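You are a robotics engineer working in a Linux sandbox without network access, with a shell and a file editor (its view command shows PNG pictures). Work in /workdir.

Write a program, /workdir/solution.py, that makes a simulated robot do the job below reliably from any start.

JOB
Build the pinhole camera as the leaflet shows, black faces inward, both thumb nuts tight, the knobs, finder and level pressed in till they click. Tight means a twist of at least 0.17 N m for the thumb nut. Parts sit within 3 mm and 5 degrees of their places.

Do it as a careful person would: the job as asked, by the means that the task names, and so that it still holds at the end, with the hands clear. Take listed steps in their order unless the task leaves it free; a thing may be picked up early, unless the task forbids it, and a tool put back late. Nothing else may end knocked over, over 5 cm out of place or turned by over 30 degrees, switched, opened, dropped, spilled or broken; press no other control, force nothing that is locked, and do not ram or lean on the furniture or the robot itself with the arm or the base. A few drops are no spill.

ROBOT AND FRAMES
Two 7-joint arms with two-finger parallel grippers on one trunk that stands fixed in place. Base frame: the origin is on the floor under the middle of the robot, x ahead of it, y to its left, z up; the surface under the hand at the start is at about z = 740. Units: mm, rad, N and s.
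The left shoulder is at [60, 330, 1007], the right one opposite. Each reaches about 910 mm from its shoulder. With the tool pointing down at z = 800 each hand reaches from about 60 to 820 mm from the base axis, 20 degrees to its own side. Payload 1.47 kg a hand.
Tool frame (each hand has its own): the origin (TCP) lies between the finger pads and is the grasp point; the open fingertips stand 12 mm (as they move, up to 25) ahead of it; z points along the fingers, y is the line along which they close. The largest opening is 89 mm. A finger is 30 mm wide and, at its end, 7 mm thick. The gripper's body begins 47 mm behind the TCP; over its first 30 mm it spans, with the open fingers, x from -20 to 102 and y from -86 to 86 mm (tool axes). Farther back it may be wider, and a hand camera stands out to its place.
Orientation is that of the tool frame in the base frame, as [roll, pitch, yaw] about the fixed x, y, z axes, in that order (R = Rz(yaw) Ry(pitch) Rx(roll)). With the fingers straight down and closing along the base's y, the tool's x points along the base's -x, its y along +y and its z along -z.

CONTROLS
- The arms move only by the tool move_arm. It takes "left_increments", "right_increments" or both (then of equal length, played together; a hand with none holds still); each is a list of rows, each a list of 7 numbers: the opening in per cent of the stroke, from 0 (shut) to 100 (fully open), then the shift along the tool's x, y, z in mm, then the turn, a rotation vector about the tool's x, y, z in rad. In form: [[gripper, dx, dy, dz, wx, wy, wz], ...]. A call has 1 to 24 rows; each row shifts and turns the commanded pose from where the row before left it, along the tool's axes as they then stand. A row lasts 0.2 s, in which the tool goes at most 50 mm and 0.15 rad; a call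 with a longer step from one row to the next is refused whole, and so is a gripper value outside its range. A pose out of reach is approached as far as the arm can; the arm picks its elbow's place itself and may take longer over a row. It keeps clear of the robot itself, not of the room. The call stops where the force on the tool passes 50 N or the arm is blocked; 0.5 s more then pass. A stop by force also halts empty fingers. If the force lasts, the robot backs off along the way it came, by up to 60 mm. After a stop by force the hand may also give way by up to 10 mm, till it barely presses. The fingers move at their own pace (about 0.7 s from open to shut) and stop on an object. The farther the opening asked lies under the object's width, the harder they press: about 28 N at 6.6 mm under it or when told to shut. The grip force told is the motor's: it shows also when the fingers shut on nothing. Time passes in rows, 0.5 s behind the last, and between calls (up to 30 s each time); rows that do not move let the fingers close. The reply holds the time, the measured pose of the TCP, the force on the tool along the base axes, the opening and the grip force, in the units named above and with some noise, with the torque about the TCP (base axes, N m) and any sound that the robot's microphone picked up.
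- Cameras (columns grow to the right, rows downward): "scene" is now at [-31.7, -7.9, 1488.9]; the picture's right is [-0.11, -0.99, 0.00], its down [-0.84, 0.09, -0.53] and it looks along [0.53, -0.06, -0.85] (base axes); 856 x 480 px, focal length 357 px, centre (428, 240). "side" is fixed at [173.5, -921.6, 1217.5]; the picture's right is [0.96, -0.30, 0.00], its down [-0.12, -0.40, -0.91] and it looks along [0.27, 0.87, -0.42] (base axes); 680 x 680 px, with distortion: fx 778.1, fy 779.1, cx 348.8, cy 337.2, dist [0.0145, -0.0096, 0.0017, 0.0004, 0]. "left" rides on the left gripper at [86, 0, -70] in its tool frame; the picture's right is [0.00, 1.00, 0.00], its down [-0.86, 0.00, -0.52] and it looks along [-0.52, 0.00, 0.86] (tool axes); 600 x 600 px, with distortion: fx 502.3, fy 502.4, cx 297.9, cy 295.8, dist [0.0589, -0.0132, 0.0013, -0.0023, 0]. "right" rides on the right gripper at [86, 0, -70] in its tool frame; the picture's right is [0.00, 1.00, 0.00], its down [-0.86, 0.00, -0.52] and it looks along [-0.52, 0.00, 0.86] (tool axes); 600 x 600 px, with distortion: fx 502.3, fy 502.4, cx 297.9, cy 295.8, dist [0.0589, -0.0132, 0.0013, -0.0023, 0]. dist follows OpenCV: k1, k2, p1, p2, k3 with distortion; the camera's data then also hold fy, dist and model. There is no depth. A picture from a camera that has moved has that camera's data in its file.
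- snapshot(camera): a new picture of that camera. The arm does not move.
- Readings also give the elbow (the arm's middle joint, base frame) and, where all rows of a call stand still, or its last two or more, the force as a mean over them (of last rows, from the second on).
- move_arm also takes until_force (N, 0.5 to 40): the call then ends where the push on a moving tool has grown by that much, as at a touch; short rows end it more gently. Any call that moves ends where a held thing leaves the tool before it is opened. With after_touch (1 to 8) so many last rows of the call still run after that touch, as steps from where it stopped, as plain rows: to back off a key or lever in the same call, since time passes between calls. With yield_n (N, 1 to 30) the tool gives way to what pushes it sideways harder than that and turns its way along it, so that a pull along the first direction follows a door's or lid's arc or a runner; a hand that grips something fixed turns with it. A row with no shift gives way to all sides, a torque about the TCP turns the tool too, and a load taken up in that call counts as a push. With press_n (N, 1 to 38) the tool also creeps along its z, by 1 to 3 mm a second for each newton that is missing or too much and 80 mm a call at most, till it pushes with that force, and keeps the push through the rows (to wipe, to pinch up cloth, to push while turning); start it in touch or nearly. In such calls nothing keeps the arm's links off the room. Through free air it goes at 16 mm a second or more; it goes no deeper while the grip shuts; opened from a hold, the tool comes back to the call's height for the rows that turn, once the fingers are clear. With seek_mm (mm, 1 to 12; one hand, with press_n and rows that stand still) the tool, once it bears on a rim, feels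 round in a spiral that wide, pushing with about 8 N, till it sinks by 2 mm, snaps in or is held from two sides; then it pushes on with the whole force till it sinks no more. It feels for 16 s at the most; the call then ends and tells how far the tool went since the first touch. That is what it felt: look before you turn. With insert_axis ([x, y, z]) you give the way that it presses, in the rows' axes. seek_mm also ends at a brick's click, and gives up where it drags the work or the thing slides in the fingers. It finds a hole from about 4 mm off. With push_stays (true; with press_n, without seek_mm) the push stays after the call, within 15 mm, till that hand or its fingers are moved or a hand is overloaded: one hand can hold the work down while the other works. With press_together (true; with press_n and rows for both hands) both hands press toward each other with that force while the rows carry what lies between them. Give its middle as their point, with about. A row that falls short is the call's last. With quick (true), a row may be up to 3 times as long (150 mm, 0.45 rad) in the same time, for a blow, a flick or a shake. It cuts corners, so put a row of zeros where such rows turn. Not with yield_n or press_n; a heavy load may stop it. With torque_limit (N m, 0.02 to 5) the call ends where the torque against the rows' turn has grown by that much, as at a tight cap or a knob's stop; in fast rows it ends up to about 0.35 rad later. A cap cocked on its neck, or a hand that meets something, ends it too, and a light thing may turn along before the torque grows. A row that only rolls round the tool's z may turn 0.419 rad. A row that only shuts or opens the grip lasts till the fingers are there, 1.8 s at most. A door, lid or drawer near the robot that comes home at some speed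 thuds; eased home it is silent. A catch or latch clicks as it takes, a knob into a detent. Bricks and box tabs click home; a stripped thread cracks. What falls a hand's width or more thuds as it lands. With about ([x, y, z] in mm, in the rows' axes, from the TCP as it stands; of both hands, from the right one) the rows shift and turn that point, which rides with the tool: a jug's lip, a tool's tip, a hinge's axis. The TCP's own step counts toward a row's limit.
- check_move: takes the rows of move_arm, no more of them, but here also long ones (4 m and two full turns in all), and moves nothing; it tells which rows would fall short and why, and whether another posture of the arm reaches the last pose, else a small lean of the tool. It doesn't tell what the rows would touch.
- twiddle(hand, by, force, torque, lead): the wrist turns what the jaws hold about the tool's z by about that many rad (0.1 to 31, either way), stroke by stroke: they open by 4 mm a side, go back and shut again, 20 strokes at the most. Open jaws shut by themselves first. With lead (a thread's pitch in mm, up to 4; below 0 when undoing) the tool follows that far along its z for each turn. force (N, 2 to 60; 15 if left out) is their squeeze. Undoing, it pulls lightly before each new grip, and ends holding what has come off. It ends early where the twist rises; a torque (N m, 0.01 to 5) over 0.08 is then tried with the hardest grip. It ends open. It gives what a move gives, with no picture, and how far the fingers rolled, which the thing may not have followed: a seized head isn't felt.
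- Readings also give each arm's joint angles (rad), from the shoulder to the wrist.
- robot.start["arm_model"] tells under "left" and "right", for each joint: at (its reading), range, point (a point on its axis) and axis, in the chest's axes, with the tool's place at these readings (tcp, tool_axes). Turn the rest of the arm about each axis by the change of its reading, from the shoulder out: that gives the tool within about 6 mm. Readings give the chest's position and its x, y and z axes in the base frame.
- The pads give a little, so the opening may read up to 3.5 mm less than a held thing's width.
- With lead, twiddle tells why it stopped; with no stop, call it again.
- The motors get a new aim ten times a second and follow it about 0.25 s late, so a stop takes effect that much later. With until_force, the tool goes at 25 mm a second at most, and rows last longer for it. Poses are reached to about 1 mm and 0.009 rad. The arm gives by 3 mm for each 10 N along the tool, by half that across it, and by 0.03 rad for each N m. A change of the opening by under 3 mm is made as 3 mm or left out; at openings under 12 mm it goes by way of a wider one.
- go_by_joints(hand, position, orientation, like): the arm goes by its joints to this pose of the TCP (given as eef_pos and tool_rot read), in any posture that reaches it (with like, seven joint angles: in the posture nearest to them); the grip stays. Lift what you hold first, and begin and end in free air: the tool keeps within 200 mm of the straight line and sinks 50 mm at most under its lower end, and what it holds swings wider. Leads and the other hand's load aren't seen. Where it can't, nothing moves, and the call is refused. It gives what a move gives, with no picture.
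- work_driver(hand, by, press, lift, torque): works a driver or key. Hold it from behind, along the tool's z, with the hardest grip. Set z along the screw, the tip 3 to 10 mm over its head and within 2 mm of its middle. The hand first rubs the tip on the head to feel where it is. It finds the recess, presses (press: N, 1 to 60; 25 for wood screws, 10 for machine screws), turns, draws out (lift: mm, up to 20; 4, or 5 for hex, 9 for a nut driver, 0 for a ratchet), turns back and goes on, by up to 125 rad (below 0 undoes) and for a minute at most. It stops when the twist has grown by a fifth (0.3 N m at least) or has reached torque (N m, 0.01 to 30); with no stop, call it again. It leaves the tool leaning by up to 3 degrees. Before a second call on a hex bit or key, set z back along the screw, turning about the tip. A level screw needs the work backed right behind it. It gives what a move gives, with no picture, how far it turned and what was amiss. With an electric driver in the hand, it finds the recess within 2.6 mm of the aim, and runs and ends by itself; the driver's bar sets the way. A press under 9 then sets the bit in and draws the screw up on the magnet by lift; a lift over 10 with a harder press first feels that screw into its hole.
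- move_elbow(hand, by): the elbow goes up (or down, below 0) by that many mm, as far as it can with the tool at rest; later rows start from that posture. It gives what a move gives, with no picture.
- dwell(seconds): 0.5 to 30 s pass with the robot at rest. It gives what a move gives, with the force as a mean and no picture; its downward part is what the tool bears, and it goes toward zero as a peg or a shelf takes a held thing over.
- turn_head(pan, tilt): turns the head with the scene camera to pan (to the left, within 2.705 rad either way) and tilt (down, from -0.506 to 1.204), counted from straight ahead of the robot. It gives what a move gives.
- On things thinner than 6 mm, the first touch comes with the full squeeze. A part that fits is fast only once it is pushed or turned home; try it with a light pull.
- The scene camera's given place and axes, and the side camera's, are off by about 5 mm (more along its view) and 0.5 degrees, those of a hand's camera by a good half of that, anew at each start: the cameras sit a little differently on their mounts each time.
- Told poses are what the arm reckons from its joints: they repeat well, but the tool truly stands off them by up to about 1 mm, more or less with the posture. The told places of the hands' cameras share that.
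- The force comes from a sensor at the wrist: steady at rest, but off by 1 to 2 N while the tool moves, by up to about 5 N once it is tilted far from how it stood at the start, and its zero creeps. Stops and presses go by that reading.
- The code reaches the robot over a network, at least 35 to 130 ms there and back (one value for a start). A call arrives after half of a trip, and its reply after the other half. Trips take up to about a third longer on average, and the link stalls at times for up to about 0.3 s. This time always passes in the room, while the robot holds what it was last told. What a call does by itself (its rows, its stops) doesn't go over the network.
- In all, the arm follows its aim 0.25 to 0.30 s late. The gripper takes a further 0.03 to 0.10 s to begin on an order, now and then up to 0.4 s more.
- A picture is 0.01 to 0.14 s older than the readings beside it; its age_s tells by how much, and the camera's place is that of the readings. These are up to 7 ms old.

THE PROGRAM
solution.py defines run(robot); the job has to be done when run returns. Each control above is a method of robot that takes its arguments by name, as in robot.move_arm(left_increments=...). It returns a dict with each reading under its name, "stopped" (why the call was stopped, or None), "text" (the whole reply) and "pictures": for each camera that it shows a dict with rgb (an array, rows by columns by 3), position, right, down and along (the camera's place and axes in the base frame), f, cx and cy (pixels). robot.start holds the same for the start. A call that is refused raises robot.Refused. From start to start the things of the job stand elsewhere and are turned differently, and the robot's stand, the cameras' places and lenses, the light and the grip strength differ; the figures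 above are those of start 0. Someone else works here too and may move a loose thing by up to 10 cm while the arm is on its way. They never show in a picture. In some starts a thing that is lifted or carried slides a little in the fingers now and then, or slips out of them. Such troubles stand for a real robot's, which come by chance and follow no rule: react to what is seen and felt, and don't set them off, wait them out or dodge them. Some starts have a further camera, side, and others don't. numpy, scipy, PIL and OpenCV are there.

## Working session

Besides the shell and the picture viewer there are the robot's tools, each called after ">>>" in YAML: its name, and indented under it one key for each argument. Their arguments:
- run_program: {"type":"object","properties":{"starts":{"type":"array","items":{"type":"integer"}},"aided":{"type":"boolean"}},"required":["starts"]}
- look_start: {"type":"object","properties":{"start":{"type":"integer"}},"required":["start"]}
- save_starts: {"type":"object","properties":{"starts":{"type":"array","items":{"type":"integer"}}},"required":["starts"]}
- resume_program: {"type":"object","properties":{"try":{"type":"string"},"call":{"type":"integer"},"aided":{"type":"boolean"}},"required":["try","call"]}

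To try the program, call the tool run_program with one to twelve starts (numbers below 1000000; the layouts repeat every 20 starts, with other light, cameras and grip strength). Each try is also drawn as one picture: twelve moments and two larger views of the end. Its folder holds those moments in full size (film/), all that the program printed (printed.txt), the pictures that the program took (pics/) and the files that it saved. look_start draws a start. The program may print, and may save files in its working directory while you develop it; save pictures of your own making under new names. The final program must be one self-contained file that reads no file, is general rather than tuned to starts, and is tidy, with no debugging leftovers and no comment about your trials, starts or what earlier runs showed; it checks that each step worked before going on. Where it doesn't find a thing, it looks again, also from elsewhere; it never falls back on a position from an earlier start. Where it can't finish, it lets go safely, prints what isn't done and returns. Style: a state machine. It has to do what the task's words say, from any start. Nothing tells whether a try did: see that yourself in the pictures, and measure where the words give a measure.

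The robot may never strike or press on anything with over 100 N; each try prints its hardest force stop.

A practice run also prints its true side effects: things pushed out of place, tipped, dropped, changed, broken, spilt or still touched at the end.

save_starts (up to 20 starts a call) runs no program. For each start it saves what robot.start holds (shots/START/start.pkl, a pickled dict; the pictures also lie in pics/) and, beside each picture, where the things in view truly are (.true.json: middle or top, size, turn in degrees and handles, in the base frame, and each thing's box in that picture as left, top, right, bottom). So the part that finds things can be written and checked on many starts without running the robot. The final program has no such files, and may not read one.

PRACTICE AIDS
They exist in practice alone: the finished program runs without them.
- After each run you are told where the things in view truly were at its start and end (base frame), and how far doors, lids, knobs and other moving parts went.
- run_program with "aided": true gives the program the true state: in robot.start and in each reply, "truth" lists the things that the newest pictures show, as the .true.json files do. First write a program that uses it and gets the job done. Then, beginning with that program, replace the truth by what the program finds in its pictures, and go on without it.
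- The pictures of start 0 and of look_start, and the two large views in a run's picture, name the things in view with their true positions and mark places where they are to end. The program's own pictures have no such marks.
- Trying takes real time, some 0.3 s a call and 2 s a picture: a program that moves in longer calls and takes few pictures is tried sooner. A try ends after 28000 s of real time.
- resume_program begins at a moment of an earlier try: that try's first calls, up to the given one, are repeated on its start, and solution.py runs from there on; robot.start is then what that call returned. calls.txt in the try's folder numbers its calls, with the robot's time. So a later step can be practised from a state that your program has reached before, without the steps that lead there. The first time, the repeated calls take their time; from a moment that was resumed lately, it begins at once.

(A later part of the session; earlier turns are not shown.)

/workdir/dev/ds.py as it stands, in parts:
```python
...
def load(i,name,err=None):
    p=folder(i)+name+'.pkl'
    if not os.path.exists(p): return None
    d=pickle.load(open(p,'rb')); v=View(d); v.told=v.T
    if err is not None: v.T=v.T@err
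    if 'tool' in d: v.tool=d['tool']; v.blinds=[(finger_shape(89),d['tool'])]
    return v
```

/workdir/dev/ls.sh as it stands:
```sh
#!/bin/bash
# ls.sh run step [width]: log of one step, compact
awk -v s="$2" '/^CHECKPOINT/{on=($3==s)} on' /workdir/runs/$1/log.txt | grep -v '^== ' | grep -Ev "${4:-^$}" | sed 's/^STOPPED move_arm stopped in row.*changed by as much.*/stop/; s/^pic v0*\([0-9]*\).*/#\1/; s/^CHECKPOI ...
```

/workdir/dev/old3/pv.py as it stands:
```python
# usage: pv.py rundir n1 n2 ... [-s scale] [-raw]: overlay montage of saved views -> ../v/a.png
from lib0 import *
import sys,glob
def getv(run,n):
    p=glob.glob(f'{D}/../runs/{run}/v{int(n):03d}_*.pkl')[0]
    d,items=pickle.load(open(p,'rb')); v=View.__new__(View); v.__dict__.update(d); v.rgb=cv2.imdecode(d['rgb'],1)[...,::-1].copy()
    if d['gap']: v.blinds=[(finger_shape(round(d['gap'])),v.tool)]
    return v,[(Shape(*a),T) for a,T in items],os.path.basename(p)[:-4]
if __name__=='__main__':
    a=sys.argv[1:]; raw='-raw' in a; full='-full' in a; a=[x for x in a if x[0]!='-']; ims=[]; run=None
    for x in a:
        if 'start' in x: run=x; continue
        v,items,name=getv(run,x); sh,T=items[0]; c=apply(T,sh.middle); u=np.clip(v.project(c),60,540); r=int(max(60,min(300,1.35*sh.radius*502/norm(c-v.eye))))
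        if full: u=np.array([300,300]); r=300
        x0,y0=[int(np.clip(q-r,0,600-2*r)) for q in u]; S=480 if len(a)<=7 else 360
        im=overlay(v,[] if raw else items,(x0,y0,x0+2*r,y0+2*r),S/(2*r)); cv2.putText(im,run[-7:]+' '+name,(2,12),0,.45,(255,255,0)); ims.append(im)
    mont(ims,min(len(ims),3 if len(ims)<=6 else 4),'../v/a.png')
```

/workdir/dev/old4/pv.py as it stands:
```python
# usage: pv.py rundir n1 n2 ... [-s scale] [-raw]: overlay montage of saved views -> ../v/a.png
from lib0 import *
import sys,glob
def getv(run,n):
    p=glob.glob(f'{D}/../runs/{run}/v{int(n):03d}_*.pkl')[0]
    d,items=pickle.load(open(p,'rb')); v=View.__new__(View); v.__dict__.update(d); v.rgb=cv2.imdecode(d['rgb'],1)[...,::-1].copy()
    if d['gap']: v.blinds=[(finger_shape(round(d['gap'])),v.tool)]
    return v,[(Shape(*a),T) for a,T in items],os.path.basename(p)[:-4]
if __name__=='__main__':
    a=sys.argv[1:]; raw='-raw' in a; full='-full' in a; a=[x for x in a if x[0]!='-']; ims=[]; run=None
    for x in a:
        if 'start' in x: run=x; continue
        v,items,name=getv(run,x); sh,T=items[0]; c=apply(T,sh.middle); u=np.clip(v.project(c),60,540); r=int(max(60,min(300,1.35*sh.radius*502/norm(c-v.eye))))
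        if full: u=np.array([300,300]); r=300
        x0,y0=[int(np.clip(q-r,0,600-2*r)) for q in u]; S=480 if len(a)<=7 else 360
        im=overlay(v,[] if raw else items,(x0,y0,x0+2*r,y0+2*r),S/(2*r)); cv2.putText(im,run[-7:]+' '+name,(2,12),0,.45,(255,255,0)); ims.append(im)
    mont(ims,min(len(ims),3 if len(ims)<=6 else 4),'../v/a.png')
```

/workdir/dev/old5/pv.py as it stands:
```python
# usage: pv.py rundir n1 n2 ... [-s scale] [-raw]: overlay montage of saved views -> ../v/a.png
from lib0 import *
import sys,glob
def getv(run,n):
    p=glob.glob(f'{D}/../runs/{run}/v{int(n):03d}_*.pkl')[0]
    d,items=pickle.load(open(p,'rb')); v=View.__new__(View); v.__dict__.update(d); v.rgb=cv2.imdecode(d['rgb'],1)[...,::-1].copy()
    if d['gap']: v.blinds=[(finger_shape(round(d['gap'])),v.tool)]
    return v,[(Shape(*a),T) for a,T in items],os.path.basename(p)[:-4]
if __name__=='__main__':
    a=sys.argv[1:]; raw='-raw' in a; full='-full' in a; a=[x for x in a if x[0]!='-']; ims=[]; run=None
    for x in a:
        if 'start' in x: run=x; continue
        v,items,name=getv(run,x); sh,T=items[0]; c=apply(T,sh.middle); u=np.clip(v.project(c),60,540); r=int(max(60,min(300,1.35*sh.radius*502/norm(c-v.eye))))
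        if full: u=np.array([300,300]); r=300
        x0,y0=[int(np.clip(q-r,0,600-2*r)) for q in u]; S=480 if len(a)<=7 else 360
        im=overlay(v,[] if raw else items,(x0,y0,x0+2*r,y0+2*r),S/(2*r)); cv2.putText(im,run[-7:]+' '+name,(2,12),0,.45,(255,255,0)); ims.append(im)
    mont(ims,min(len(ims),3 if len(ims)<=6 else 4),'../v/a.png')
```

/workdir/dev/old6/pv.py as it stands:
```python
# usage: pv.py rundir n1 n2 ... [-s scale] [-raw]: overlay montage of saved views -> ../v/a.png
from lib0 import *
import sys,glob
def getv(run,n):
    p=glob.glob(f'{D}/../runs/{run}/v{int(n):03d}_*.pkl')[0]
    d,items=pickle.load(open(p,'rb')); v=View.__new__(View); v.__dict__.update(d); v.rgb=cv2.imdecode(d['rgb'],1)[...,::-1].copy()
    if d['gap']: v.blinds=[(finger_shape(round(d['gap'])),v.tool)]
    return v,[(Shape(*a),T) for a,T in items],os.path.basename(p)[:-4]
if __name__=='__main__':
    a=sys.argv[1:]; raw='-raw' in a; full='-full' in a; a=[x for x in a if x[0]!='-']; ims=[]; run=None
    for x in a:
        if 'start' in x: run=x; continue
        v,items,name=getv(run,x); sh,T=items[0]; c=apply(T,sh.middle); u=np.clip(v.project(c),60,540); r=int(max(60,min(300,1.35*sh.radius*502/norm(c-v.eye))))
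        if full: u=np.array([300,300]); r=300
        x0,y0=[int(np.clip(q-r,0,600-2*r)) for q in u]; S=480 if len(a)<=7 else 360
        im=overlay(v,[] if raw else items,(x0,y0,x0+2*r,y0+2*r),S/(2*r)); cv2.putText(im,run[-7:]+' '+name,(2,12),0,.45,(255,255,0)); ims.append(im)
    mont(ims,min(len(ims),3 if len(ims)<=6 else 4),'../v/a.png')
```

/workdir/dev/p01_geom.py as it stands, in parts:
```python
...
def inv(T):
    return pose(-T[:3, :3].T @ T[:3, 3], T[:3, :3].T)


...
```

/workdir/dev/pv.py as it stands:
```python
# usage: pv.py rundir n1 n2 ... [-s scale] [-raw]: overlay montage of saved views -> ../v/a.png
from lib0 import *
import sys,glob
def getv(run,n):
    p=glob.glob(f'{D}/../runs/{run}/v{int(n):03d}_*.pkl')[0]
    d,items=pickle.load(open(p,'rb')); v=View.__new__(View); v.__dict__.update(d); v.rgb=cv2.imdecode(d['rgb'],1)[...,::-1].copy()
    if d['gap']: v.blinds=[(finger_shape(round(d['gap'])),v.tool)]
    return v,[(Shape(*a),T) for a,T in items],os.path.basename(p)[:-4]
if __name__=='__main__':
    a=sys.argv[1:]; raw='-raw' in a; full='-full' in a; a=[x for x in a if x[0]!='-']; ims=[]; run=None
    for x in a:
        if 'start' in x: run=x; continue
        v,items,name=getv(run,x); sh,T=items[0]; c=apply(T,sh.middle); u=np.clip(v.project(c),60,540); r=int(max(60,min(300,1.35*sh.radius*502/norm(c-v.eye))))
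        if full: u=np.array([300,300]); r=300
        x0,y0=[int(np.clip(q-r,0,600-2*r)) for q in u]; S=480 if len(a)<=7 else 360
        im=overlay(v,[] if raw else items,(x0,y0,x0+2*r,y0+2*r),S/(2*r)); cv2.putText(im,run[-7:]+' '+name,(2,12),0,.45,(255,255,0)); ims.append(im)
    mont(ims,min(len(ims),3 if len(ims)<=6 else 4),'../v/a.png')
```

View /workdir/runs/034_start56/film.png

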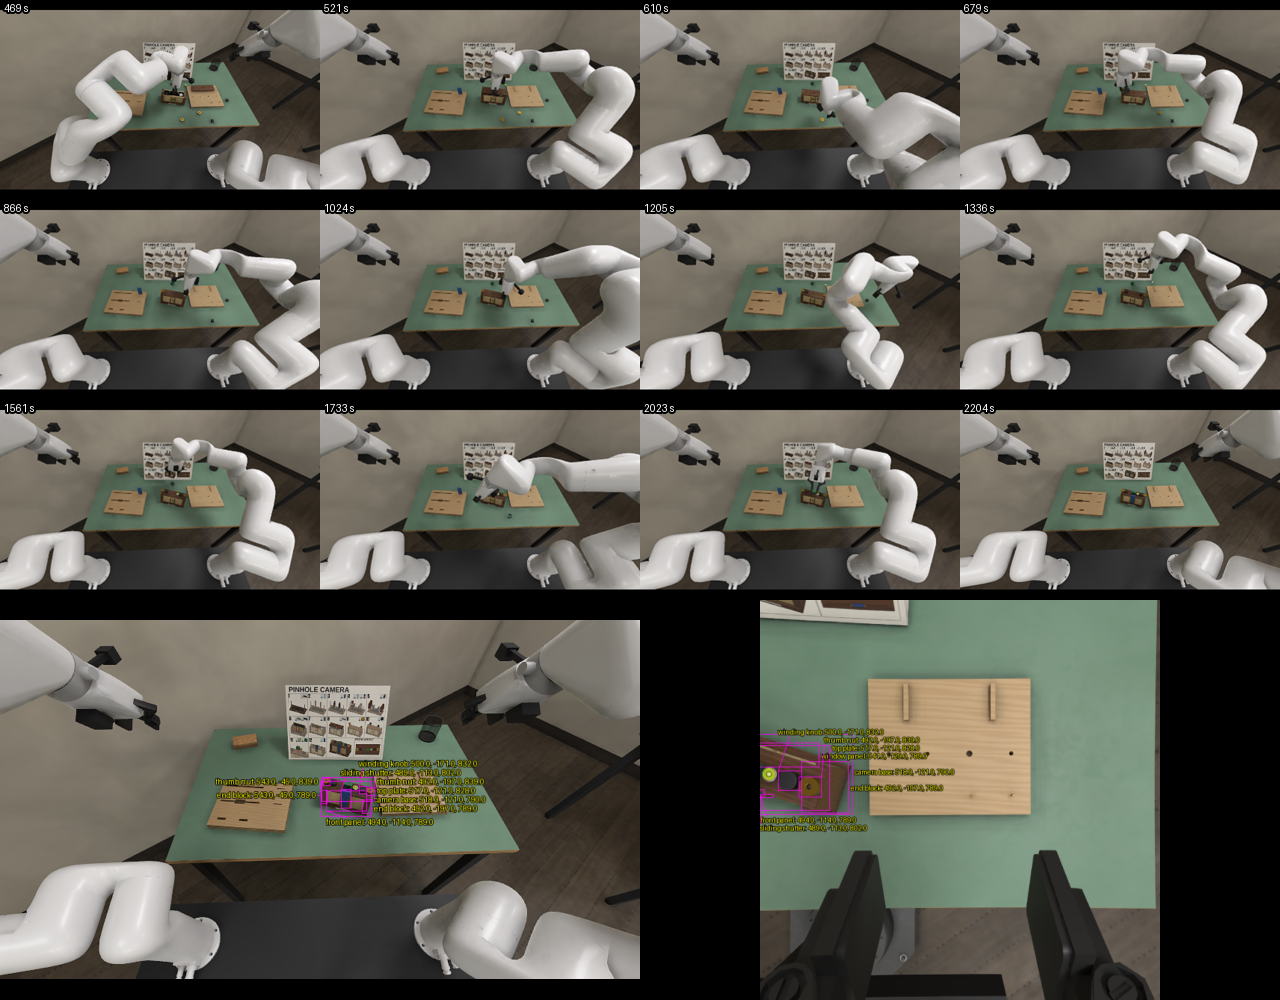

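```bash
cd /workdir/dev; export OMP_NUM_THREADS=1; python pv.py 034_start56 43 49 55 57 59 62; ./ls.sh 034_start56 16 130 | tr '|' '\n' | awk '/^gap 18.80/{n++} n==1' | head -20 | tr '\n' '|'; echo; echo; ./ls.sh 034_start56 17 130 '^(load|loose|lead|host|base|STOPPED)' | cut -c1-7000
```

```text
gap 18.80 18 [-0.4 -0.4 -0.1]|load [-0.2 -0.0 -0.0] [0.0 -0.0] 0.40 4.87|loose [-0.1 -0.1 -0.0] [0.0 -12.4] 0.66 17.17|lead 11.77 needs 1.94|#56|load [-0.4 -0.0 -0.0] [-0.0 -0.0] 0.46 9.15|load [0.1 0.0 -0.0] [-0.0 0.0] 0.66 17.91|lead 10.93 needs 2.45|#57|SLID|base [-0.2 -1.5 0.0] -0.22 0.55 58.44|base moved? [-0.2 -1.6 0.0] (0.54 55.64)|host [-0.0 -0.1 0.0] -0.07 0.67|#58|load [-0.1 -0.0 -0.0] [-0.0 -0.0] 0.65 18.38|base [-0.4 0.1 0.0] -0.06 0.59 59.21|host [0.1 -0.0 0.0] -0.04 0.61|#59|aligned [0.2 0.2] [0.3 -0.2 0.1]|stop|

CK step 17 finder call 468|leaning 0.67 0.76 (3.07 0.01)|told apart (5.48 -1.27) -0.12 -426.80|inspect finder moved [8.1 -3.2 -6.4] 131.52 zz -0.00 merit 1.61 0.94 0.67 -1.07|#71|leaning 0.46 0.77 (2.90 0.01)|told apart (6.00 -7.42) -0.19 -709.90|inspect finder moved [9.1 -3.2 -3.6] 131.49 zz -0.00 merit 1.69 0.92 0.77 -1.00|#72|plan finder STAGE right 9.35 tip [0.0 7.8 13.0] tilts 0.26 0.00 gap 44 early 1.00|approach finder moved [-0.4 0.4 -0.0] 0.71 zz 0.00 merit 1.64 0.92 0.72 -1.10|#73|gap 28.40 28 [-0.2 -0.4 -0.5]|#74|lowered 1.66 [0.8 -0.0] [-0.2 -0.4 -0.4]|leaning 0.61 0.65 (2.71 0.04)|told apart (4.26 -1.80) -0.11 -373.97|inspect finder moved [-0.1 -1.2 0.0] 0.24 zz -0.00 merit 1.48 0.87 0.61 -1.02|#75|leaning 0.46 0.68 (1.76 0.02)|told apart (2.66 -8.89) -0.18 -647.45|inspect finder moved [-0.3 -0.5 1.7] 0.69 zz -0.00 merit 1.58 0.90 0.68 -0.98|#76|plan finder  right 6.73 tip [0.0 -3.6 16.3] tilts 60.09 30.00 gap 44 early 2.00|approach finder moved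 [-0.8 -2.0 -0.0] 0.55 zz -0.00 merit 1.54 0.87 0.67 -1.40|#77|gap 28.00 28 [0.0 -2.5 1.5]|#78|#79|aligned [-0.0 -0.3] [0.0 0.3 0.2]|lowered 9.06 [-0.2 -0.6] [-0.2 -0.4 -0.7]|#80|#81|SLID|#82|retry 1 missed [-0.1 0.2] aim [0.5 -0.2]|lowered 8.73 [0.1 -0.7] [-0.4 -0.4 -0.4]|retry 2 missed [0.1 -0.7] aim [0.8 0.0]|lowered 5.20 [1.1 0.0] [-0.1 -0.4 -0.1]|retry 3 missed [1.1 0.0] aim [-0.8 0.0]|lowered 5.00 [-0.6 0.2] [-0.3 -0.5 -0.1]|retry 4 missed [-0.6 0.2] aim [0.5 0.0]|lowered 5.00 [0.3 0.2] [-0.2 -0.6 -0.1]|#83|#84|SLID|#85|retry 5 missed [1.5 -0.4] aim [0.5 0.2]|lowered 8.74 [0.7 0.3] [0.3 -0.5 -0.1]|retry 6 missed [0.7 0.3] aim [-1.0 -0.5]|lowered 4.70 [-1.1 -1.0] [-0.7 -1.6 3.7]|retry 7 missed [-1.1 -1.0] aim [-1.2 0.0]|lowered 4.80 [-1.8 -0.1] [-0.4 -1.7 3.8]|retry 8 missed [-1.8 -0.1] aim [0.2 -0.2]|lowered 4.70 [-0.0 -0.6] [-0.8 -1.5 3.8]|#86|#87|SLID|#88|retry 9 missed [0.8 0.1] aim [-0.5 -0.2]|lowered 8.41 [-1.7 0.1] [-0.2 -0.9 0.5]|retry 10 missed [-1.7 0.1] aim [-0.5 -0.2]|lowered 4.90 [-0.4 -0.4] [-0.2 -0.4 -0.4]|retry 11 missed [-0.4 -0.4] aim [0.0 0.8]|lowered 5.10 [0.4 0.5] [-0.4 -1.3 3.3]|retry 12 missed [0.4 0.5] aim [-0.8 0.8]|lowered 4.90 [-1.1 -0.0] [-0.9 -1.4 3.7]|TROUBLE unjam the finder sticks 4.9 mm over its seat|lowered 1.67 [2.4 0.6] [0.0 -2.5 1.8]|#89|#90|#91|#92|#93|#94|#95|seek finder [379.0 -228.9 755.4] 0.88 0.85 0.59 0.31|leaning 0.74 0.76 (1.41 0.02)|told apart (2.57 -3.77) -0.14 -390.45|inspect finder moved [1.2 3.7 -6.4] 178.89 zz -0.00 merit 1.70 0.96 0.74 -1.06|#96|plan finder  right 6.52 tip [0.0 -5.0 15.3] tilts 60.07 30.00 gap 44 early 2.00|approach finder moved [-0.0 -1.1 -0.0] 0.09 zz -0.00 merit 1.68 0.89 0.79 -1.35|#97|gap 28.00 28 [0.1 -2.4 1.0]|#98|#99|aligned [-0.3 0.3] [0.0 -0.0 0.1]|lowered 8.92 [-0.3 0.2] [0.0 -0.2 -0.3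]|#100|#101|SLID|#102|#103|retry 1 missed [-0.8 0.5] aim [0.0 0.0]|lowered 8.93 [0.2 0.5] [-0.4 -0.3 -0.4]|retry 2 missed [0.2 0.5] aim [0.0 -0.2]|lowered 5.20 [-0.1 -0.1] [-0.4 -0.3 -0.5]|retry 3 missed [-0.1 -0.1] aim [0.8 -0.2]|lowered 5.20 [0.0 -0.2] [-0.2 -0.6 -0.3]|retry 4 missed [0.0 -0.2] aim [1.0 0.0]|lowered 5.20 [0.4 0.0] [-0.4 -0.5 -0.5]|#104|#105|SLID|#106|retry 5 missed [1.0 -0.2] aim [-1.0 -0.2]|lowered 9.02 [-1.4 -0.7] [-0.4 -0.2 -0.3]|retry 6 missed [-1.4 -0.7] aim [-0.8 -0.2]|lowered 5.10 [-0.7 0.3] [-0.6 0.0 -0.5]|retry 7 missed [-0.7 0.3] aim [1.0 0.5]|lowered 5.00 [0.9 0.7] [-0.4 -0.2 -0.6]|retry 8 missed [0.9 0.7] aim [-0.8 -0.5]|lowered 5.00 [-1.3 -1.0] [-0.5 -0.1 -0.5]|#107|#108|SLID|#109|retry 9 missed [-1.9 -0.8] aim [-0.8 -0.5]|lowered 9.25 [-0.9 0.1] [-0.1 -0.2 -0.4]|retry 10 missed [-0.9 0.1] aim [-0.5 -0.8]|lowered 5.00 [-0.8 -0.8] [-0.3 0.0 -0.4]|retry 11 missed [-0.8 -0.8] aim [0.5 -0.8]|lowered 4.80 [0.1 -0.4] [-0.3 -0.1 -0.3]|retry 12 missed [0.1 -0.4] aim [1.8 0.2]|lowered 4.90 [1.9 0.1] [-0.1 -0.1 -0.4]|TROUBLE unjam the finder sticks 4.9 mm over its seat|lowered 0.65 [0.9 0.6] [0.3 -2.2 1.6]|#110|#111|#112|#113|#114|#115|#116|TROUBLE search no finder is found|#117|#118|#119|#120|#121|#122|#123|TROUBLE search no finder is found|#124|#125|#126|#127|#128|#129|#130|seek finder [381.6 -193.7 755.4] 1.00 1.06 0.79 0.40|leaning 0.74 0.77 (1.50 0.02)|told apart (4.57 -3.66) -0.15 -391.35|inspect finder moved [-2.5 11.2 -6.4] 176.93 zz -0.00 merit 1.70 0.96 0.74 -1.02|#131|plan finder  right 7.10 tip [0.0 -7.6 15.6] tilts 45.08 45.00 gap 44 early 2.00|approach finder moved [0.6 4.4 0.1] 1.22 zz -0.00 merit 1.45 0.81 0.63 -0.48|#132|gap 28.00 28 [0.6 -1.3 1.1]|#133|#134|SLID|#135|#136|aligned [0.3 0.0] [-0.2 -0.4 -0.2]|lowered 5.15 [0.3 0.0] [-0.1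 -0.2 0.2]|#137|retry 1 missed [0.0 0.0] aim [-0.8 0.0]|lowered 5.23 [-1.0 -0.1] [-0.1 -0.4 0.0]|retry 2 missed [-1.0 -0.1] aim [0.8 0.0]|lowered 5.73 [1.3 -0.6] [-0.2 -0.3 -0.1]|retry 3 missed [1.3 -0.6] aim [0.8 0.2]|lowered 5.73 [1.3 0.4] [-0.2 -0.2 -0.4]|retry 4 missed [1.3 0.4] aim [0.5 0.0]|lowered 5.53 [0.5 -0.1] [-0.1 -0.4 -0.2]|#138|retry 5 missed [0.7 -0.1] aim [-0.2 0.5]|lowered 5.50 [-0.6 0.8] [-0.3 -0.2 0.0]|retry 6 missed [-0.6 0.8] aim [-0.2 -0.5]|lowered 5.50 [-0.2 -0.3] [-0.1 -0.2 -0.2]|retry 7 missed [-0.2 -0.3] aim [0.2 0.8]|lowered 5.60 [0.6 1.2] [-0.3 -0.2 0.1]|retry 8 missed [0.6 1.2] aim [0.0 0.5]|lowered 5.50 [0.0 0.8] [-0.5 -0.2 -0.1]|#139|retry 9 missed [-0.2 0.9] aim [0.2 -1.0]|lowered 5.66 [0.1 -0.8] [-0.4 -0.2 0.0]|retry 10 missed [0.1 -0.8] aim [-1.5 0.2]|lowered 5.36 [-2.2 0.5] [-0.1 -0.3 -0.2]|retry 11 missed [-2.2 0.5] aim [0.5 0.5]|lowered 5.76 [1.0 0.6] [-0.4 -0.5 0.0]|retry 12 missed [1.0 0.6] aim [-1.0 -0.8]|lowered 5.46 [-0.4 -0.9] [-0.6 0.0 0.0]|TROUBLE unjam the finder sticks 5.5 mm over its seat|lowered 9.53 [-0.3 0.0] [-1.4 0.1 0.1]|#140|#141|#142|#143|#144|#145|#146|TROUBLE search no finder is found|#147|#148|#149|#150|#151|#152|#153|TROUBLE search no finder is found|#154|#155|#156|#157|#158|#159|#160|seek finder [376.9 -189.5 755.4] 0.88 1.08 0.68 0.48|inspect finder moved [4.3 2.5 -6.4] 105.16 zz 0.00 merit 1.73 0.97 0.76 -0.96|#161|plan finder  right 6.51 tip [0.0 -5.0 15.3] tilts 59.97 30.00 gap 44 early 2.00|approach finder moved [-0.8 2.3 0.0] 0.47 zz 0.00 merit 1.06 0.52 0.54 -0.91|#162|gap 28.00 28 [-1.3 -0.1 0.8]|#163|#164|aligned [-0.1 0.2] [-0.1 0.1 -0.3]|lowered 2.24 [0.1 -0.2] [-0.3 -0.1 -0.2]|touch 1.07|SOUND heard snap|pressed -0.73 [-11.0 -3.9 27.7]|verify [0.2 0.5 -0.4] [-0.4 -0.3 -0.5] 0.79 25.00|#165|
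```

View /workdir/v/a.png

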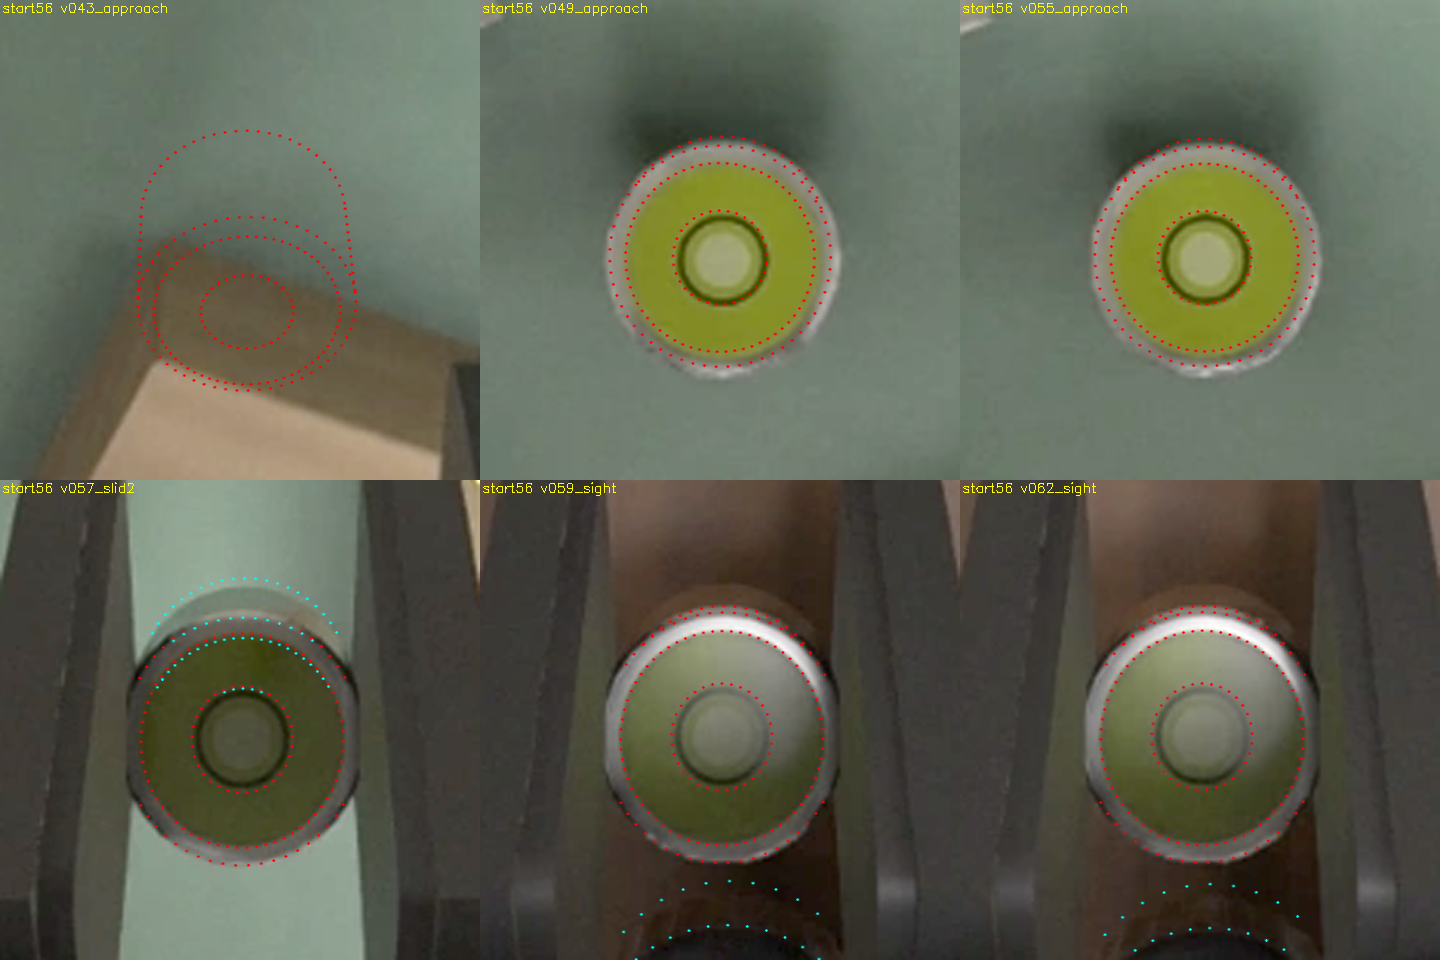

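```bash
cd /workdir/dev; export OMP_NUM_THREADS=1; python pv.py 034_start56 97 99 102 136 162 164; sed -n 1,221p p03_parts.py
```

```text
# ---------------------------------------------------------------- the kit
# A part's frame is that of the finished camera: x to the right as seen from the front, y to the
# back, z up from the part's seat.

DECK, WALL, POST = 14.0, 70.0, 101.0
LID = DECK + WALL + 8.0
QUARTER = math.pi / 2
BOTH = (-1, 1)


def hole(x, y, z, diameter, axis=2, paint="black"):
    return (np.array([x, y, z], float), diameter, axis, paint)


def base_shape():
    solids = [box(179.1, 79.0, (0, DECK), "walnut"), box(139.4, 43.2, (DECK, DECK + 0.1), "black"),
              box(60.2, (-39.8, -39.5), (2, DECK - 2), "white")]
    pins = ((80, 13, 9.5, 3.4), (80, -13, 9.5, 3.4), (53, 0, 10, 3), (31, -15.2, 14, 2.5),
            (31, 2, 14, 2.5), (31, 16, 30, 2.6))
    for k in BOTH:
        solids += [cyl(d, (DECK, DECK + h), "brass", (k * x, y)) for x, y, h, d in pins]
        solids.append(cyl(5.5, (DECK, POST - 0.5), "steel", (k * 80, 0)))
    return Shape(solids)


def tray_shape():
    solids = [box(249.9, 209.8, (0, 18), "pine")] + [box((k * 62, k * 70), (40, 95), (18, 28), "pine") for k in BOTH]
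    solids += [cyl(2.6, (18, 36), "brass", (x, -75)) for x in (35, 95)]
    return Shape(solids, [hole(x, -10, 18, d) for x, d in ((-95, 6), (-35, 6), (30, 9.4), (95, 6))], step=4)


def block_shape():
    solids = [box((-10, 5), 65.8, (0, WALL), "walnut"), box((5, 10), 43, (0, WALL), "walnut"),
              box((10, 10.1), 42, (2, WALL - 1), "black")]
    solids += [box((5, 10), (k * 28.5, k * 32.9), (0, WALL), "walnut") for k in BOTH]
    holes = [hole(0, 0, WALL, 7), hole(0, 0, 0, 7)] + [hole(0, k * 13, 0, 6) for k in BOTH]
    return Shape(solids, holes, step=2.0)


def panel_shape(front):
    """A side panel, lined with black on its +y face; the front one has rails on both faces."""
    solids = [box(148.6, 5.8, (0, 69.7), "pine"), box(138, (2.9, 3.0), (2, 68.7), "black")]
    if not front:
        return Shape(solids, [hole(0, y, 35, 17, 1, "red") for y in (-2.9, 3.0)], step=2.0)
    for k, (way, paint) in itertools.product(BOTH, ((-1, "brass"), (1, "black"))):
        solids += [box((k * 15.5, k * 18.9), (way * 2.9, way * 7), (0, 66), paint),
                   box((k * 12, k * 18.9), (way * 7, way * 9), (0, 66), paint)]
    return Shape(solids, [hole(0, y, 35, 17.8, 1, "steel") for y in (-2.9, 3.0)], step=2.0)


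def top_shape():
    holes = [hole(k * 80, 0, z, 7) for k in BOTH for z in (0, 8)]
    holes += [hole(k * 53, 0, z, 5.3) for k in BOTH for z in (0, 8)] + [hole(27.5, 0, 8, 5.3)]
    corners = [(4.55 * a, 4.55 * b, 8) for a, b in ((-1, -1), (1, -1), (1, 1), (-1, 1))]
    return Shape([box(180, 55.8, (0, 8), "walnut"), box(139, 43, (-0.05, 0), "black")], holes,
                 list(zip(corners, corners[1:] + corners[:1])), step=2.0)


def finder_shape():
    solids = [box(27.6, 18, (0, 4.5), "green"), box(27.6, 18, (23, 25.6), "green"),
              box(7.6, 7.6, (-5.3, 0), "steel")]
    solids += [box((k * 9.4, k * 13.8), 18, (4.5, 23), "green") for k in BOTH]
    return Shape(solids, step=1.2)


def tube(layers, bore):
    """Coaxial cylinders (diameter, top, paint), one on the other, with a bore through them."""
    bottoms = [0] + [top for _, top, _ in layers]
    return Shape([cyl(d, (z, top), paint) for z, (d, top, paint) in zip(bottoms, layers)],
                 [hole(0, 0, 0, bore), hole(0, 0, bottoms[-1], bore)], step=1.5)


class Jaw:
    """A way to pinch a part along one of its axes, over width, on faces that are rectangles
    (u0, u1, v0, v1), with the fingers aimed at one of the points aims (u, v). u and v are the other
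    two axes in their order; frame has them for its x and z. A pinch along z starts at bottom."""

    def __init__(self, axis, width, faces, aims, cost=0.0, bottom=0.0):
        self.axis, self.width, self.faces, self.aims, self.cost = axis, width, faces, aims, cost
        u, v = np.delete(np.eye(3), axis, 0)
        self.frame = pose(UP * (bottom + width / 2) * (axis == 2), np.column_stack([u, cross(v, u), v]))


class Kind:
    """A sort of thing.

    tints: the paints that show where it is. rests: how it can lie, as turns from upright; the
    first few (usual) are the likely ones, and stands are those in which it may be put down.
    spin: its likeness under turns about z (1, 2 or 0 for round). entry: heights over its seat
    where it meets something to go on or into; hosts names such parts. fall: how far over its
    seat it may be let go.
    """

    def __init__(self, name, shape, tints, rests=((0, 0, 0),), spin=1, ends_alike=False,
                 jaws=(), entry=(), fall=0.0, usual=1, stands=((0, 0, 0),), hosts=()):
        self.name, self.shape, self.spin, self.jaws = name, shape, spin, jaws
        self.tints = [PAINT[t] for t in tints.split()]
        self.rests, self.usual = [rot(r) for r in rests], usual
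        self.stands, self.hosts = [rot(r) for r in stands], hosts
        self.ends_alike, self.entry, self.fall = ends_alike, entry, fall

    def likenesses(self):
        """The poses in which it looks as it does at rest."""
        count = self.spin or 24
        spins = [turn(z=2 * math.pi * i / count) for i in range(count)]
        if self.ends_alike:
            spins += [shift(z=self.shape.hi[2]) @ turn(y=math.pi) @ S for S in spins]
        return spins


UPRIGHT, OVER = (0, 0, 0), (math.pi, 0, 0)
BACK, FACE = (-QUARTER, 0, 0), (QUARTER, 0, 0)
LEFT, RIGHT = (0, -QUARTER, 0), (0, QUARTER, 0)


def grid(*ranges):
    return list(itertools.product(*ranges))


def rod_jaw(width, height):
    return Jaw(1, width, [(-1, 1, 0, height)], grid((-7, 0), (height, height - 9, height / 2)))


def slab_jaws(axis, thickness, width, height):
    """Across a slab's faces at its top, or across its narrow sides."""
    aims = [(0, height), (0, height - 10), (0, height / 2), (0, 12)]
    return (Jaw(axis, thickness, [(-width / 2, width / 2, 0, height)], aims[:2]),
            Jaw(1 - axis, width, [(-thickness / 2, thickness / 2, 0, height)], aims, 1.5))


def end_jaw(bottom, top, side):
    """From end to end, for a part that lies too close to something to be taken by its sides."""
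    return Jaw(2, top - bottom, [(-side, side, -side, side)], grid((0, -5, 5), (0,)), 1.5, bottom)


RAILS = Jaw(0, 37.8, [(-9, -3, 0, 66), (3, 9, 0, 66)], grid((-15, -14, 14, 15), (44, 54)), 1.0)
KINDS = {kind.name: kind for kind in (
    Kind("rack", Shape([box(279.7, 209.7, (0, 22), "pine"), cyl(3, (22, 40), "brass", (95, -75))], step=4), "pine"),
    Kind("tray", tray_shape(), "pine"),
    Kind("leaflet", Shape([box(423.8, (0, 2), (0, 303), "print")], step=8), "white", [(-math.radians(30), 0, 0)]),
    Kind("base", base_shape(), "walnut black"),
    Kind("roller", Shape([cyl(10.5, (0, 64), "steel")], [hole(0, 0, z, d, paint=paint) for z in (0, 64)
                                                        for d, paint in ((10.5, "white"), (4.7, "black"))], step=1.5), "white", (UPRIGHT, RIGHT), 0, True,
         [rod_jaw(10.5, 64), end_jaw(0, 64, 4)], (30,), 6),
    Kind("baffle", Shape([box(7.9, 28.8, (0, 68.5), "black")], step=1.5), "black",
         (UPRIGHT, RIGHT, BACK), 2, False, (*slab_jaws(0, 8, 29, 68.5), end_jaw(0, 68.5, 4)), (14,), 6),
    Kind("film roll", tube([(24.7, 1.5, "black"), (24.4, 23.5, "red"), (24.4, 41.5, "white"),
                            (24.4, 63.5, "red"), (24.7, 65, "steel")], 6.3),
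         "red", (UPRIGHT, RIGHT), 0, True, [rod_jaw(25, 65), end_jaw(0, 65, 8)], (10,), 3),
    Kind("spool", tube([(25, 1.3, "white"), (12, 63.5, "white"), (25, 64.8, "white")], 6),
         "white", (UPRIGHT, RIGHT), 0, True,
         [Jaw(1, 25, [(-1, 1, 52, 65)], [(0, 65)]), Jaw(1, 12, [(-1, 1, 2, 63)], [(0, 36)], 1.0),
          end_jaw(0, 64.8, 8)],
         (10,), 3),
    Kind("end block", block_shape(), "walnut", (UPRIGHT, LEFT, RIGHT, BACK, FACE), 1, False,
         (Jaw(1, 66, [(-10, 10, 0, 70)], [(0, 70), (0, 58), (0, 35), (0, 12)]),
          Jaw(0, 20, [(-21, 21, 0, 70)], [(0, 70), (0, 35), (-33, 35), (33, 35)], 1.0), end_jaw(0, 70, 10)),
         (POST - DECK, 9.5), 2),
    Kind("front panel", panel_shape(True), "pine black", (UPRIGHT, BACK, FACE), 1, False,
         (Jaw(1, 18, [(-19, -12, 0, 66), (12, 19, 0, 66)], [(0, 70)]), RAILS), (WALL,), 2, usual=3,
         hosts=("end block",)),
    Kind("window panel", panel_shape(False), "pine black", (UPRIGHT, BACK, FACE), 1, False,
         (Jaw(1, 6, [(-74, 74, 0, 70)], [(0, 70)]), Jaw(2, 70, [(-74, 74, -3, 3)], grid((-56, -44, 44, 56), (0,)), 1.5)),
         (WALL,), 2, stands=(), hosts=("end block",)),
    Kind("pinhole plate", Shape([box(29.9, 2.4, (0, 68.7), "brass")], step=1.5), "brass",
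         (UPRIGHT, BACK), 2, False, slab_jaws(1, 2.5, 30, 68.7), (66,), 18, stands=(BACK,),
         hosts=("front panel",)),
    Kind("top plate", top_shape(), "walnut", (UPRIGHT, OVER), 1, False,
         [Jaw(1, 56, [(-90, 90, 0, 8)], grid((0, -25, 25, -50, 50), (8, 5)))], (POST - DECK - WALL,), 8),
    Kind("thumb nut", Shape([cyl(25, (3.3, 14), "brass"), cyl(14, (0, 3.3), "brass")],
                            [hole(0, 0, 14, 7), hole(0, 0, 0, 7)], step=1.2), "brass",
         (UPRIGHT, (0, 0.85, 0), RIGHT, OVER), 0, False,
         [Jaw(1, 25, [(-1, 1, 3.3, 14)], grid((-4, -2, 0, 3, 6), (2, 5, 8, 11, 14)))],
         (POST - LID,), 0, stands=(UPRIGHT, RIGHT)),
    Kind("knob", Shape([cyl(24.4, (3, 15.8), "grey"), cyl(13.8, (0, 3), "grey"),
                        cyl(3.8, (-15, 0), "steel")], [hole(0, 0, 15.8, 23.1, paint="grey")], step=1.2), "grey",
         (RIGHT, OVER, (0, 1.05, 0)), 0, False,
         [Jaw(1, 24.4, [(-1, 1, 3, 15.8)], grid((-4, -2, 0, 3), (4, 7, 10, 13, 16))),
          Jaw(1, 4, [(-1, 1, -15, 0)], grid((-2, 0, 2), (-13, -11, -9, -7))), end_jaw(-15, 15.8, 2.5)], (15,), 4, 3,
         stands=(RIGHT,), hosts=("top plate",)),
    Kind("level", Shape([cyl(18, (0, 12.7), "steel"), cyl(4, (-5, 0), "steel")],
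                        [hole(0, 0, 13.5, d, paint="lime") for d in (15.3, 7.6)], step=1.2), "lime",
         (UPRIGHT, RIGHT, OVER, (0, 0.62, 0)), 0, False,
         [Jaw(1, 18, [(-1, 1, 0, 12.7)], grid((-4, -2, 0, 3, 6), (0, 3, 6, 9, 12, 14))), end_jaw(-5, 13.3, 2.5)],
         (5,), 1, stands=(RIGHT,), hosts=("top plate",)),
    Kind("finder", finder_shape(), "green", (BACK, UPRIGHT, RIGHT, OVER, (0, 0.487, 0)), 2, False,
         (Jaw(0, 28, [(-9, 9, 0, 25.7)], grid((-9, -6, -3, 0), (13, 17, 21, 25.7))),
          Jaw(1, 18, [(-13.5, 13.5, 0, 25.7)], grid((-8, -4, 0), (13, 19, 25.7))), end_jaw(-5.3, 25.6, 4)), (5,), 2,
         stands=(BACK,), hosts=("top plate",)),
    Kind("shutter", Shape([box(29.6, 3.25, (0, 83.6), "blue"), box(29.6, 7.8, (83.6, 96), "blue")],
                          step=1.5), "blue", (UPRIGHT, BACK), 2, False,
         (Jaw(1, 8, [(-15, 15, 84, 96)], [(0, 96)]),
          Jaw(0, 30, [(-1.5, 1.5, 0, 84), (-4, 4, 84, 96)], [(0, 96), (0, 48)] + grid((-8, -7, 7, 8), (90, 96)), 1.5)),
         (66,), 6,
         stands=(BACK,), hosts=("front panel",)),
)}

PROP = Kind("prop", Shape([box(440, (0, 240), (0, 3), "print"), box(440, (100, 240), (3, 160), "print")], step=50), "")

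# Where the kit's holders keep their parts, in the holder's frame.
SLOTS = {
    "rack": [("baffle", shift(x, -75, 4) @ turn(z=QUARTER)) for x in (-95, -15)]
    + [("spool", shift(95, -75, 22)), ("front panel", shift(-50, 5, 4)),
       ("window panel", shift(-50, 80, 4)), ("pinhole plate", shift(95, 5, 4)),
       ("shutter", shift(95, 80, 4))],
    "tray": [("roller", shift(x, -75, 18)) for x in (35, 95)] + [("top plate", shift(0, 67.3, 28))],
}

# The leaflet's steps in their order: each part with its seat in the base's frame.
STEPS = (
    [("roller", shift(k * 31, 16, DECK)) for k in BOTH]
    + [("baffle", shift(k * 31, -6.6, DECK)) for k in BOTH]
    + [("film roll", shift(-53, 0, DECK)), ("spool", shift(53, 0, DECK)),
       ("end block", shift(-80, 0, DECK)), ("end block", shift(80, 0, DECK) @ turn(z=math.pi)),
       ("front panel", shift(0, -25, DECK)), ("window panel", shift(0, 25, DECK) @ turn(z=math.pi)),
       ("pinhole plate", shift(0, -20, DECK)), ("top plate", shift(0, 0, DECK + WALL))]
    + [("thumb nut", shift(k * 80, 0, LID)) for k in BOTH]
    + [("knob", shift(k * 53, 0, LID)) for k in BOTH]
    + [("level", shift(27.5, 0, LID)), ("finder", shift(0, 0, LID)), ("shutter", shift(0, -30, DECK))])
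```

View /workdir/v/a.png

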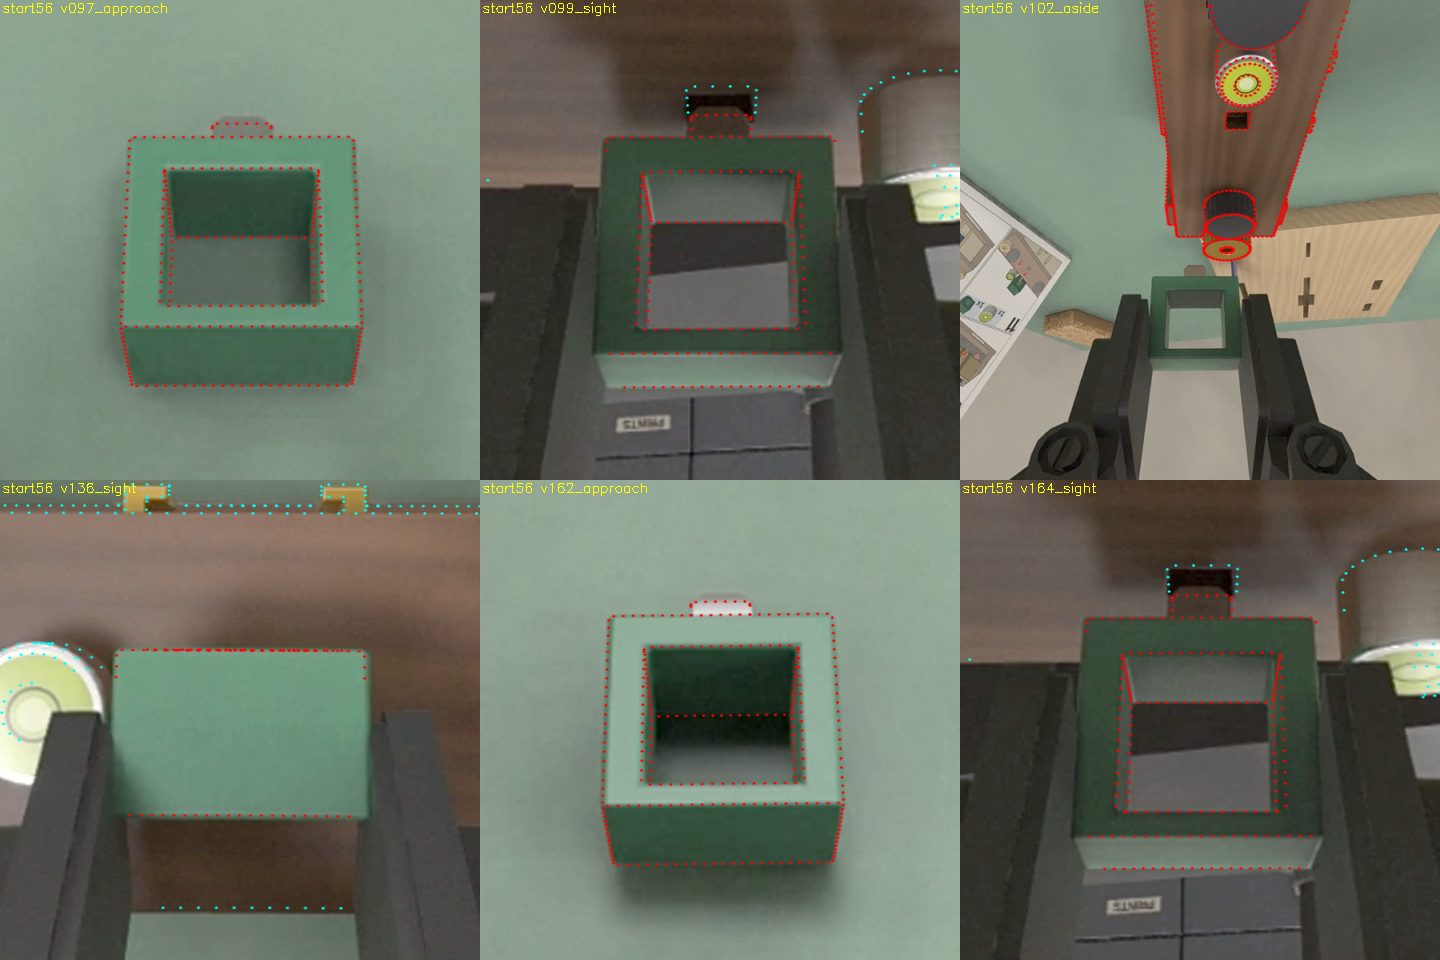

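```bash
cd /workdir/runs/034_start56; awk '/v098_/{on=1} on{print} /v104_/{exit}' log.txt | grep -v "^== " | cut -c1-260 | head -40; echo ......; awk '/v163_/{on=1} on{print} /v165_/{exit}' log.txt | grep -v "^== " | cut -c1-200 | head; cd /workdir/dev; export OMP_NUM_THREADS=1; python - <<'E'
import pickle,numpy as np,glob
np.set_printoptions(precision=2,suppress=True)
for n in (79,99,164,136):
    d,items=pickle.load(open(glob.glob(f'/workdir/runs/034_start56/v{n:03d}_*')[0],'rb'))
    print(n,d['tool'][:3].ravel(), '\n   part in tool',(np.linalg.inv(d['tool'])@items[0][1])[:3].ravel(), 'base',items[1][1][:3,3])
E
```

```text
pic v098_sight
load [0.0 0.0 -0.0] [0.1 -0.1] 0.72 38.15
base [-0.4 -0.1 0.0] -0.35 0.29 -12.21
base moved? [0.4 2.2 0.0] (0.34 22.94)
host [-0.3 -0.5 0.0] -0.02 0.51
pic v099_sight
aligned [-0.3 0.3] [0.0 -0.0 0.1]
STOPPED move_arm stopped in row 4 (right hand): the force on the tool changed by as much as was asked; the commanded pose now lies on the row's line, as far along as the tool got
lowered 8.92 [-0.3 0.2] [0.0 -0.2 -0.3]
load [0.4 0.1 -0.1] [0.1 -0.1] 0.32 1.94
loose [-1.7 0.1 -3.6] [0.2 -0.2] 0.72 38.41
lead 44.25 needs 4.53
pic v100_slid
load [0.2 0.0 -0.0] [0.1 -0.1] 0.30 -1.43
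load [0.1 0.0 -0.0] [0.1 0.0] 0.68 35.13
lead 36.56 needs 4.52
pic v101_slid2
SLID
base [-0.8 -0.4 0.0] -0.16 0.31 -3.27
base moved? [-1.1 -1.3 0.0] (0.32 20.18)
base [1.0 0.8 0.0] 0.08 0.54 46.40
base moved? [1.1 0.8 0.0] (0.54 46.00)
pic v102_aside
host [0.4 -1.5 0.0] -0.12 0.49
pic v103_sight
retry 1 missed [-0.8 0.5] aim [0.0 0.0]
STOPPED move_arm stopped in row 4 (right hand): the force on the tool changed by as much as was asked; the commanded pose now lies on the row's line, as far along as the tool got
lowered 8.93 [0.2 0.5] [-0.4 -0.3 -0.4]
retry 2 missed [0.2 0.5] aim [0.0 -0.2]
STOPPED move_arm stopped in row 5 (right hand): the force on the tool changed by as much as was asked; the commanded pose now lies on the row's line, as far along as the tool got
lowered 5.20 [-0.1 -0.1] [-0.4 -0.3 -0.5]
retry 3 missed [-0.1 -0.1] aim [0.8 -0.2]
STOPPED move_arm stopped in row 5 (right hand): the force on the tool changed by as much as was asked; the commanded pose now lies on the row's line, as far along as the tool got
lowered 5.20 [0.0 -0.2] [-0.2 -0.6 -0.3]
retry 4 missed [0.0 -0.2] aim [1.0 0.0]
STOPPED move_arm stopped in row 5 (right hand): the force on the tool changed by as much as was asked; the commanded pose now lies on the row's line, as far along as the tool got
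lowered 5.20 [0.4 0.0] [-0.4 -0.5 -0.5]
load [0.4 0.1 -0.1] [0.1 -0.1] 0.36 5.22
loose [-2.1 -0.0 -3.3] [0.0 0.1] 0.73 38.86
lead 38.36 needs 4.67
......
pic v163_sight
load [0.0 0.0 -0.1] [-0.0 0.1] 0.69 35.95
base [-0.1 -0.2 0.1] -0.22 0.49 109.75
base moved? [-0.9 -0.4 0.0] (0.45 92.25)
host [-0.3 -0.3 0.0] 0.08 0.74
pic v164_sight
aligned [-0.1 0.2] [-0.1 0.1 -0.3]
lowered 2.24 [0.1 -0.2] [-0.3 -0.1 -0.2]
STOPPED move_arm stopped in row 10 (right hand): the force on the tool changed by as much as was asked; the commanded pose now lies on the row's line, as far along as the tool got
touch 1.07
79 [   0.82   -0.32   -0.47  531.     -0.28   -0.95    0.15 -126.5    -0.5
    0.     -0.87  880.  ] 
   part in tool [ 0.   -0.87 -0.5   4.83 -1.    0.   -0.    0.43  0.    0.5  -0.87 42.21] base [ 514.69 -121.86  740.  ]
99 [   0.82   -0.32   -0.47  531.5    -0.27   -0.95    0.16 -125.9    -0.5
    0.     -0.87  877.6 ] 
   part in tool [ 0.   -0.87 -0.5   3.4  -1.   -0.    0.    0.25 -0.    0.5  -0.87 40.35] base [ 515.29 -120.86  740.  ]
164 [   0.82   -0.32   -0.47  532.     -0.28   -0.95    0.16 -126.1    -0.5
    0.     -0.87  877.2 ] 
   part in tool [-0.   -0.86 -0.5   3.45 -1.    0.   -0.    0.34  0.    0.5  -0.86 39.7 ] base [ 516.12 -121.19  740.  ]
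136 [  -0.77    0.31   -0.55  539.8     0.25    0.95    0.18 -129.      0.58
   -0.     -0.81  876.  ] 
   part in tool [-0.    0.81  0.58 -2.02  1.    0.01 -0.01  0.03 -0.01  0.58 -0.81 41.91] base [ 517.26 -121.92  740.  ]
```

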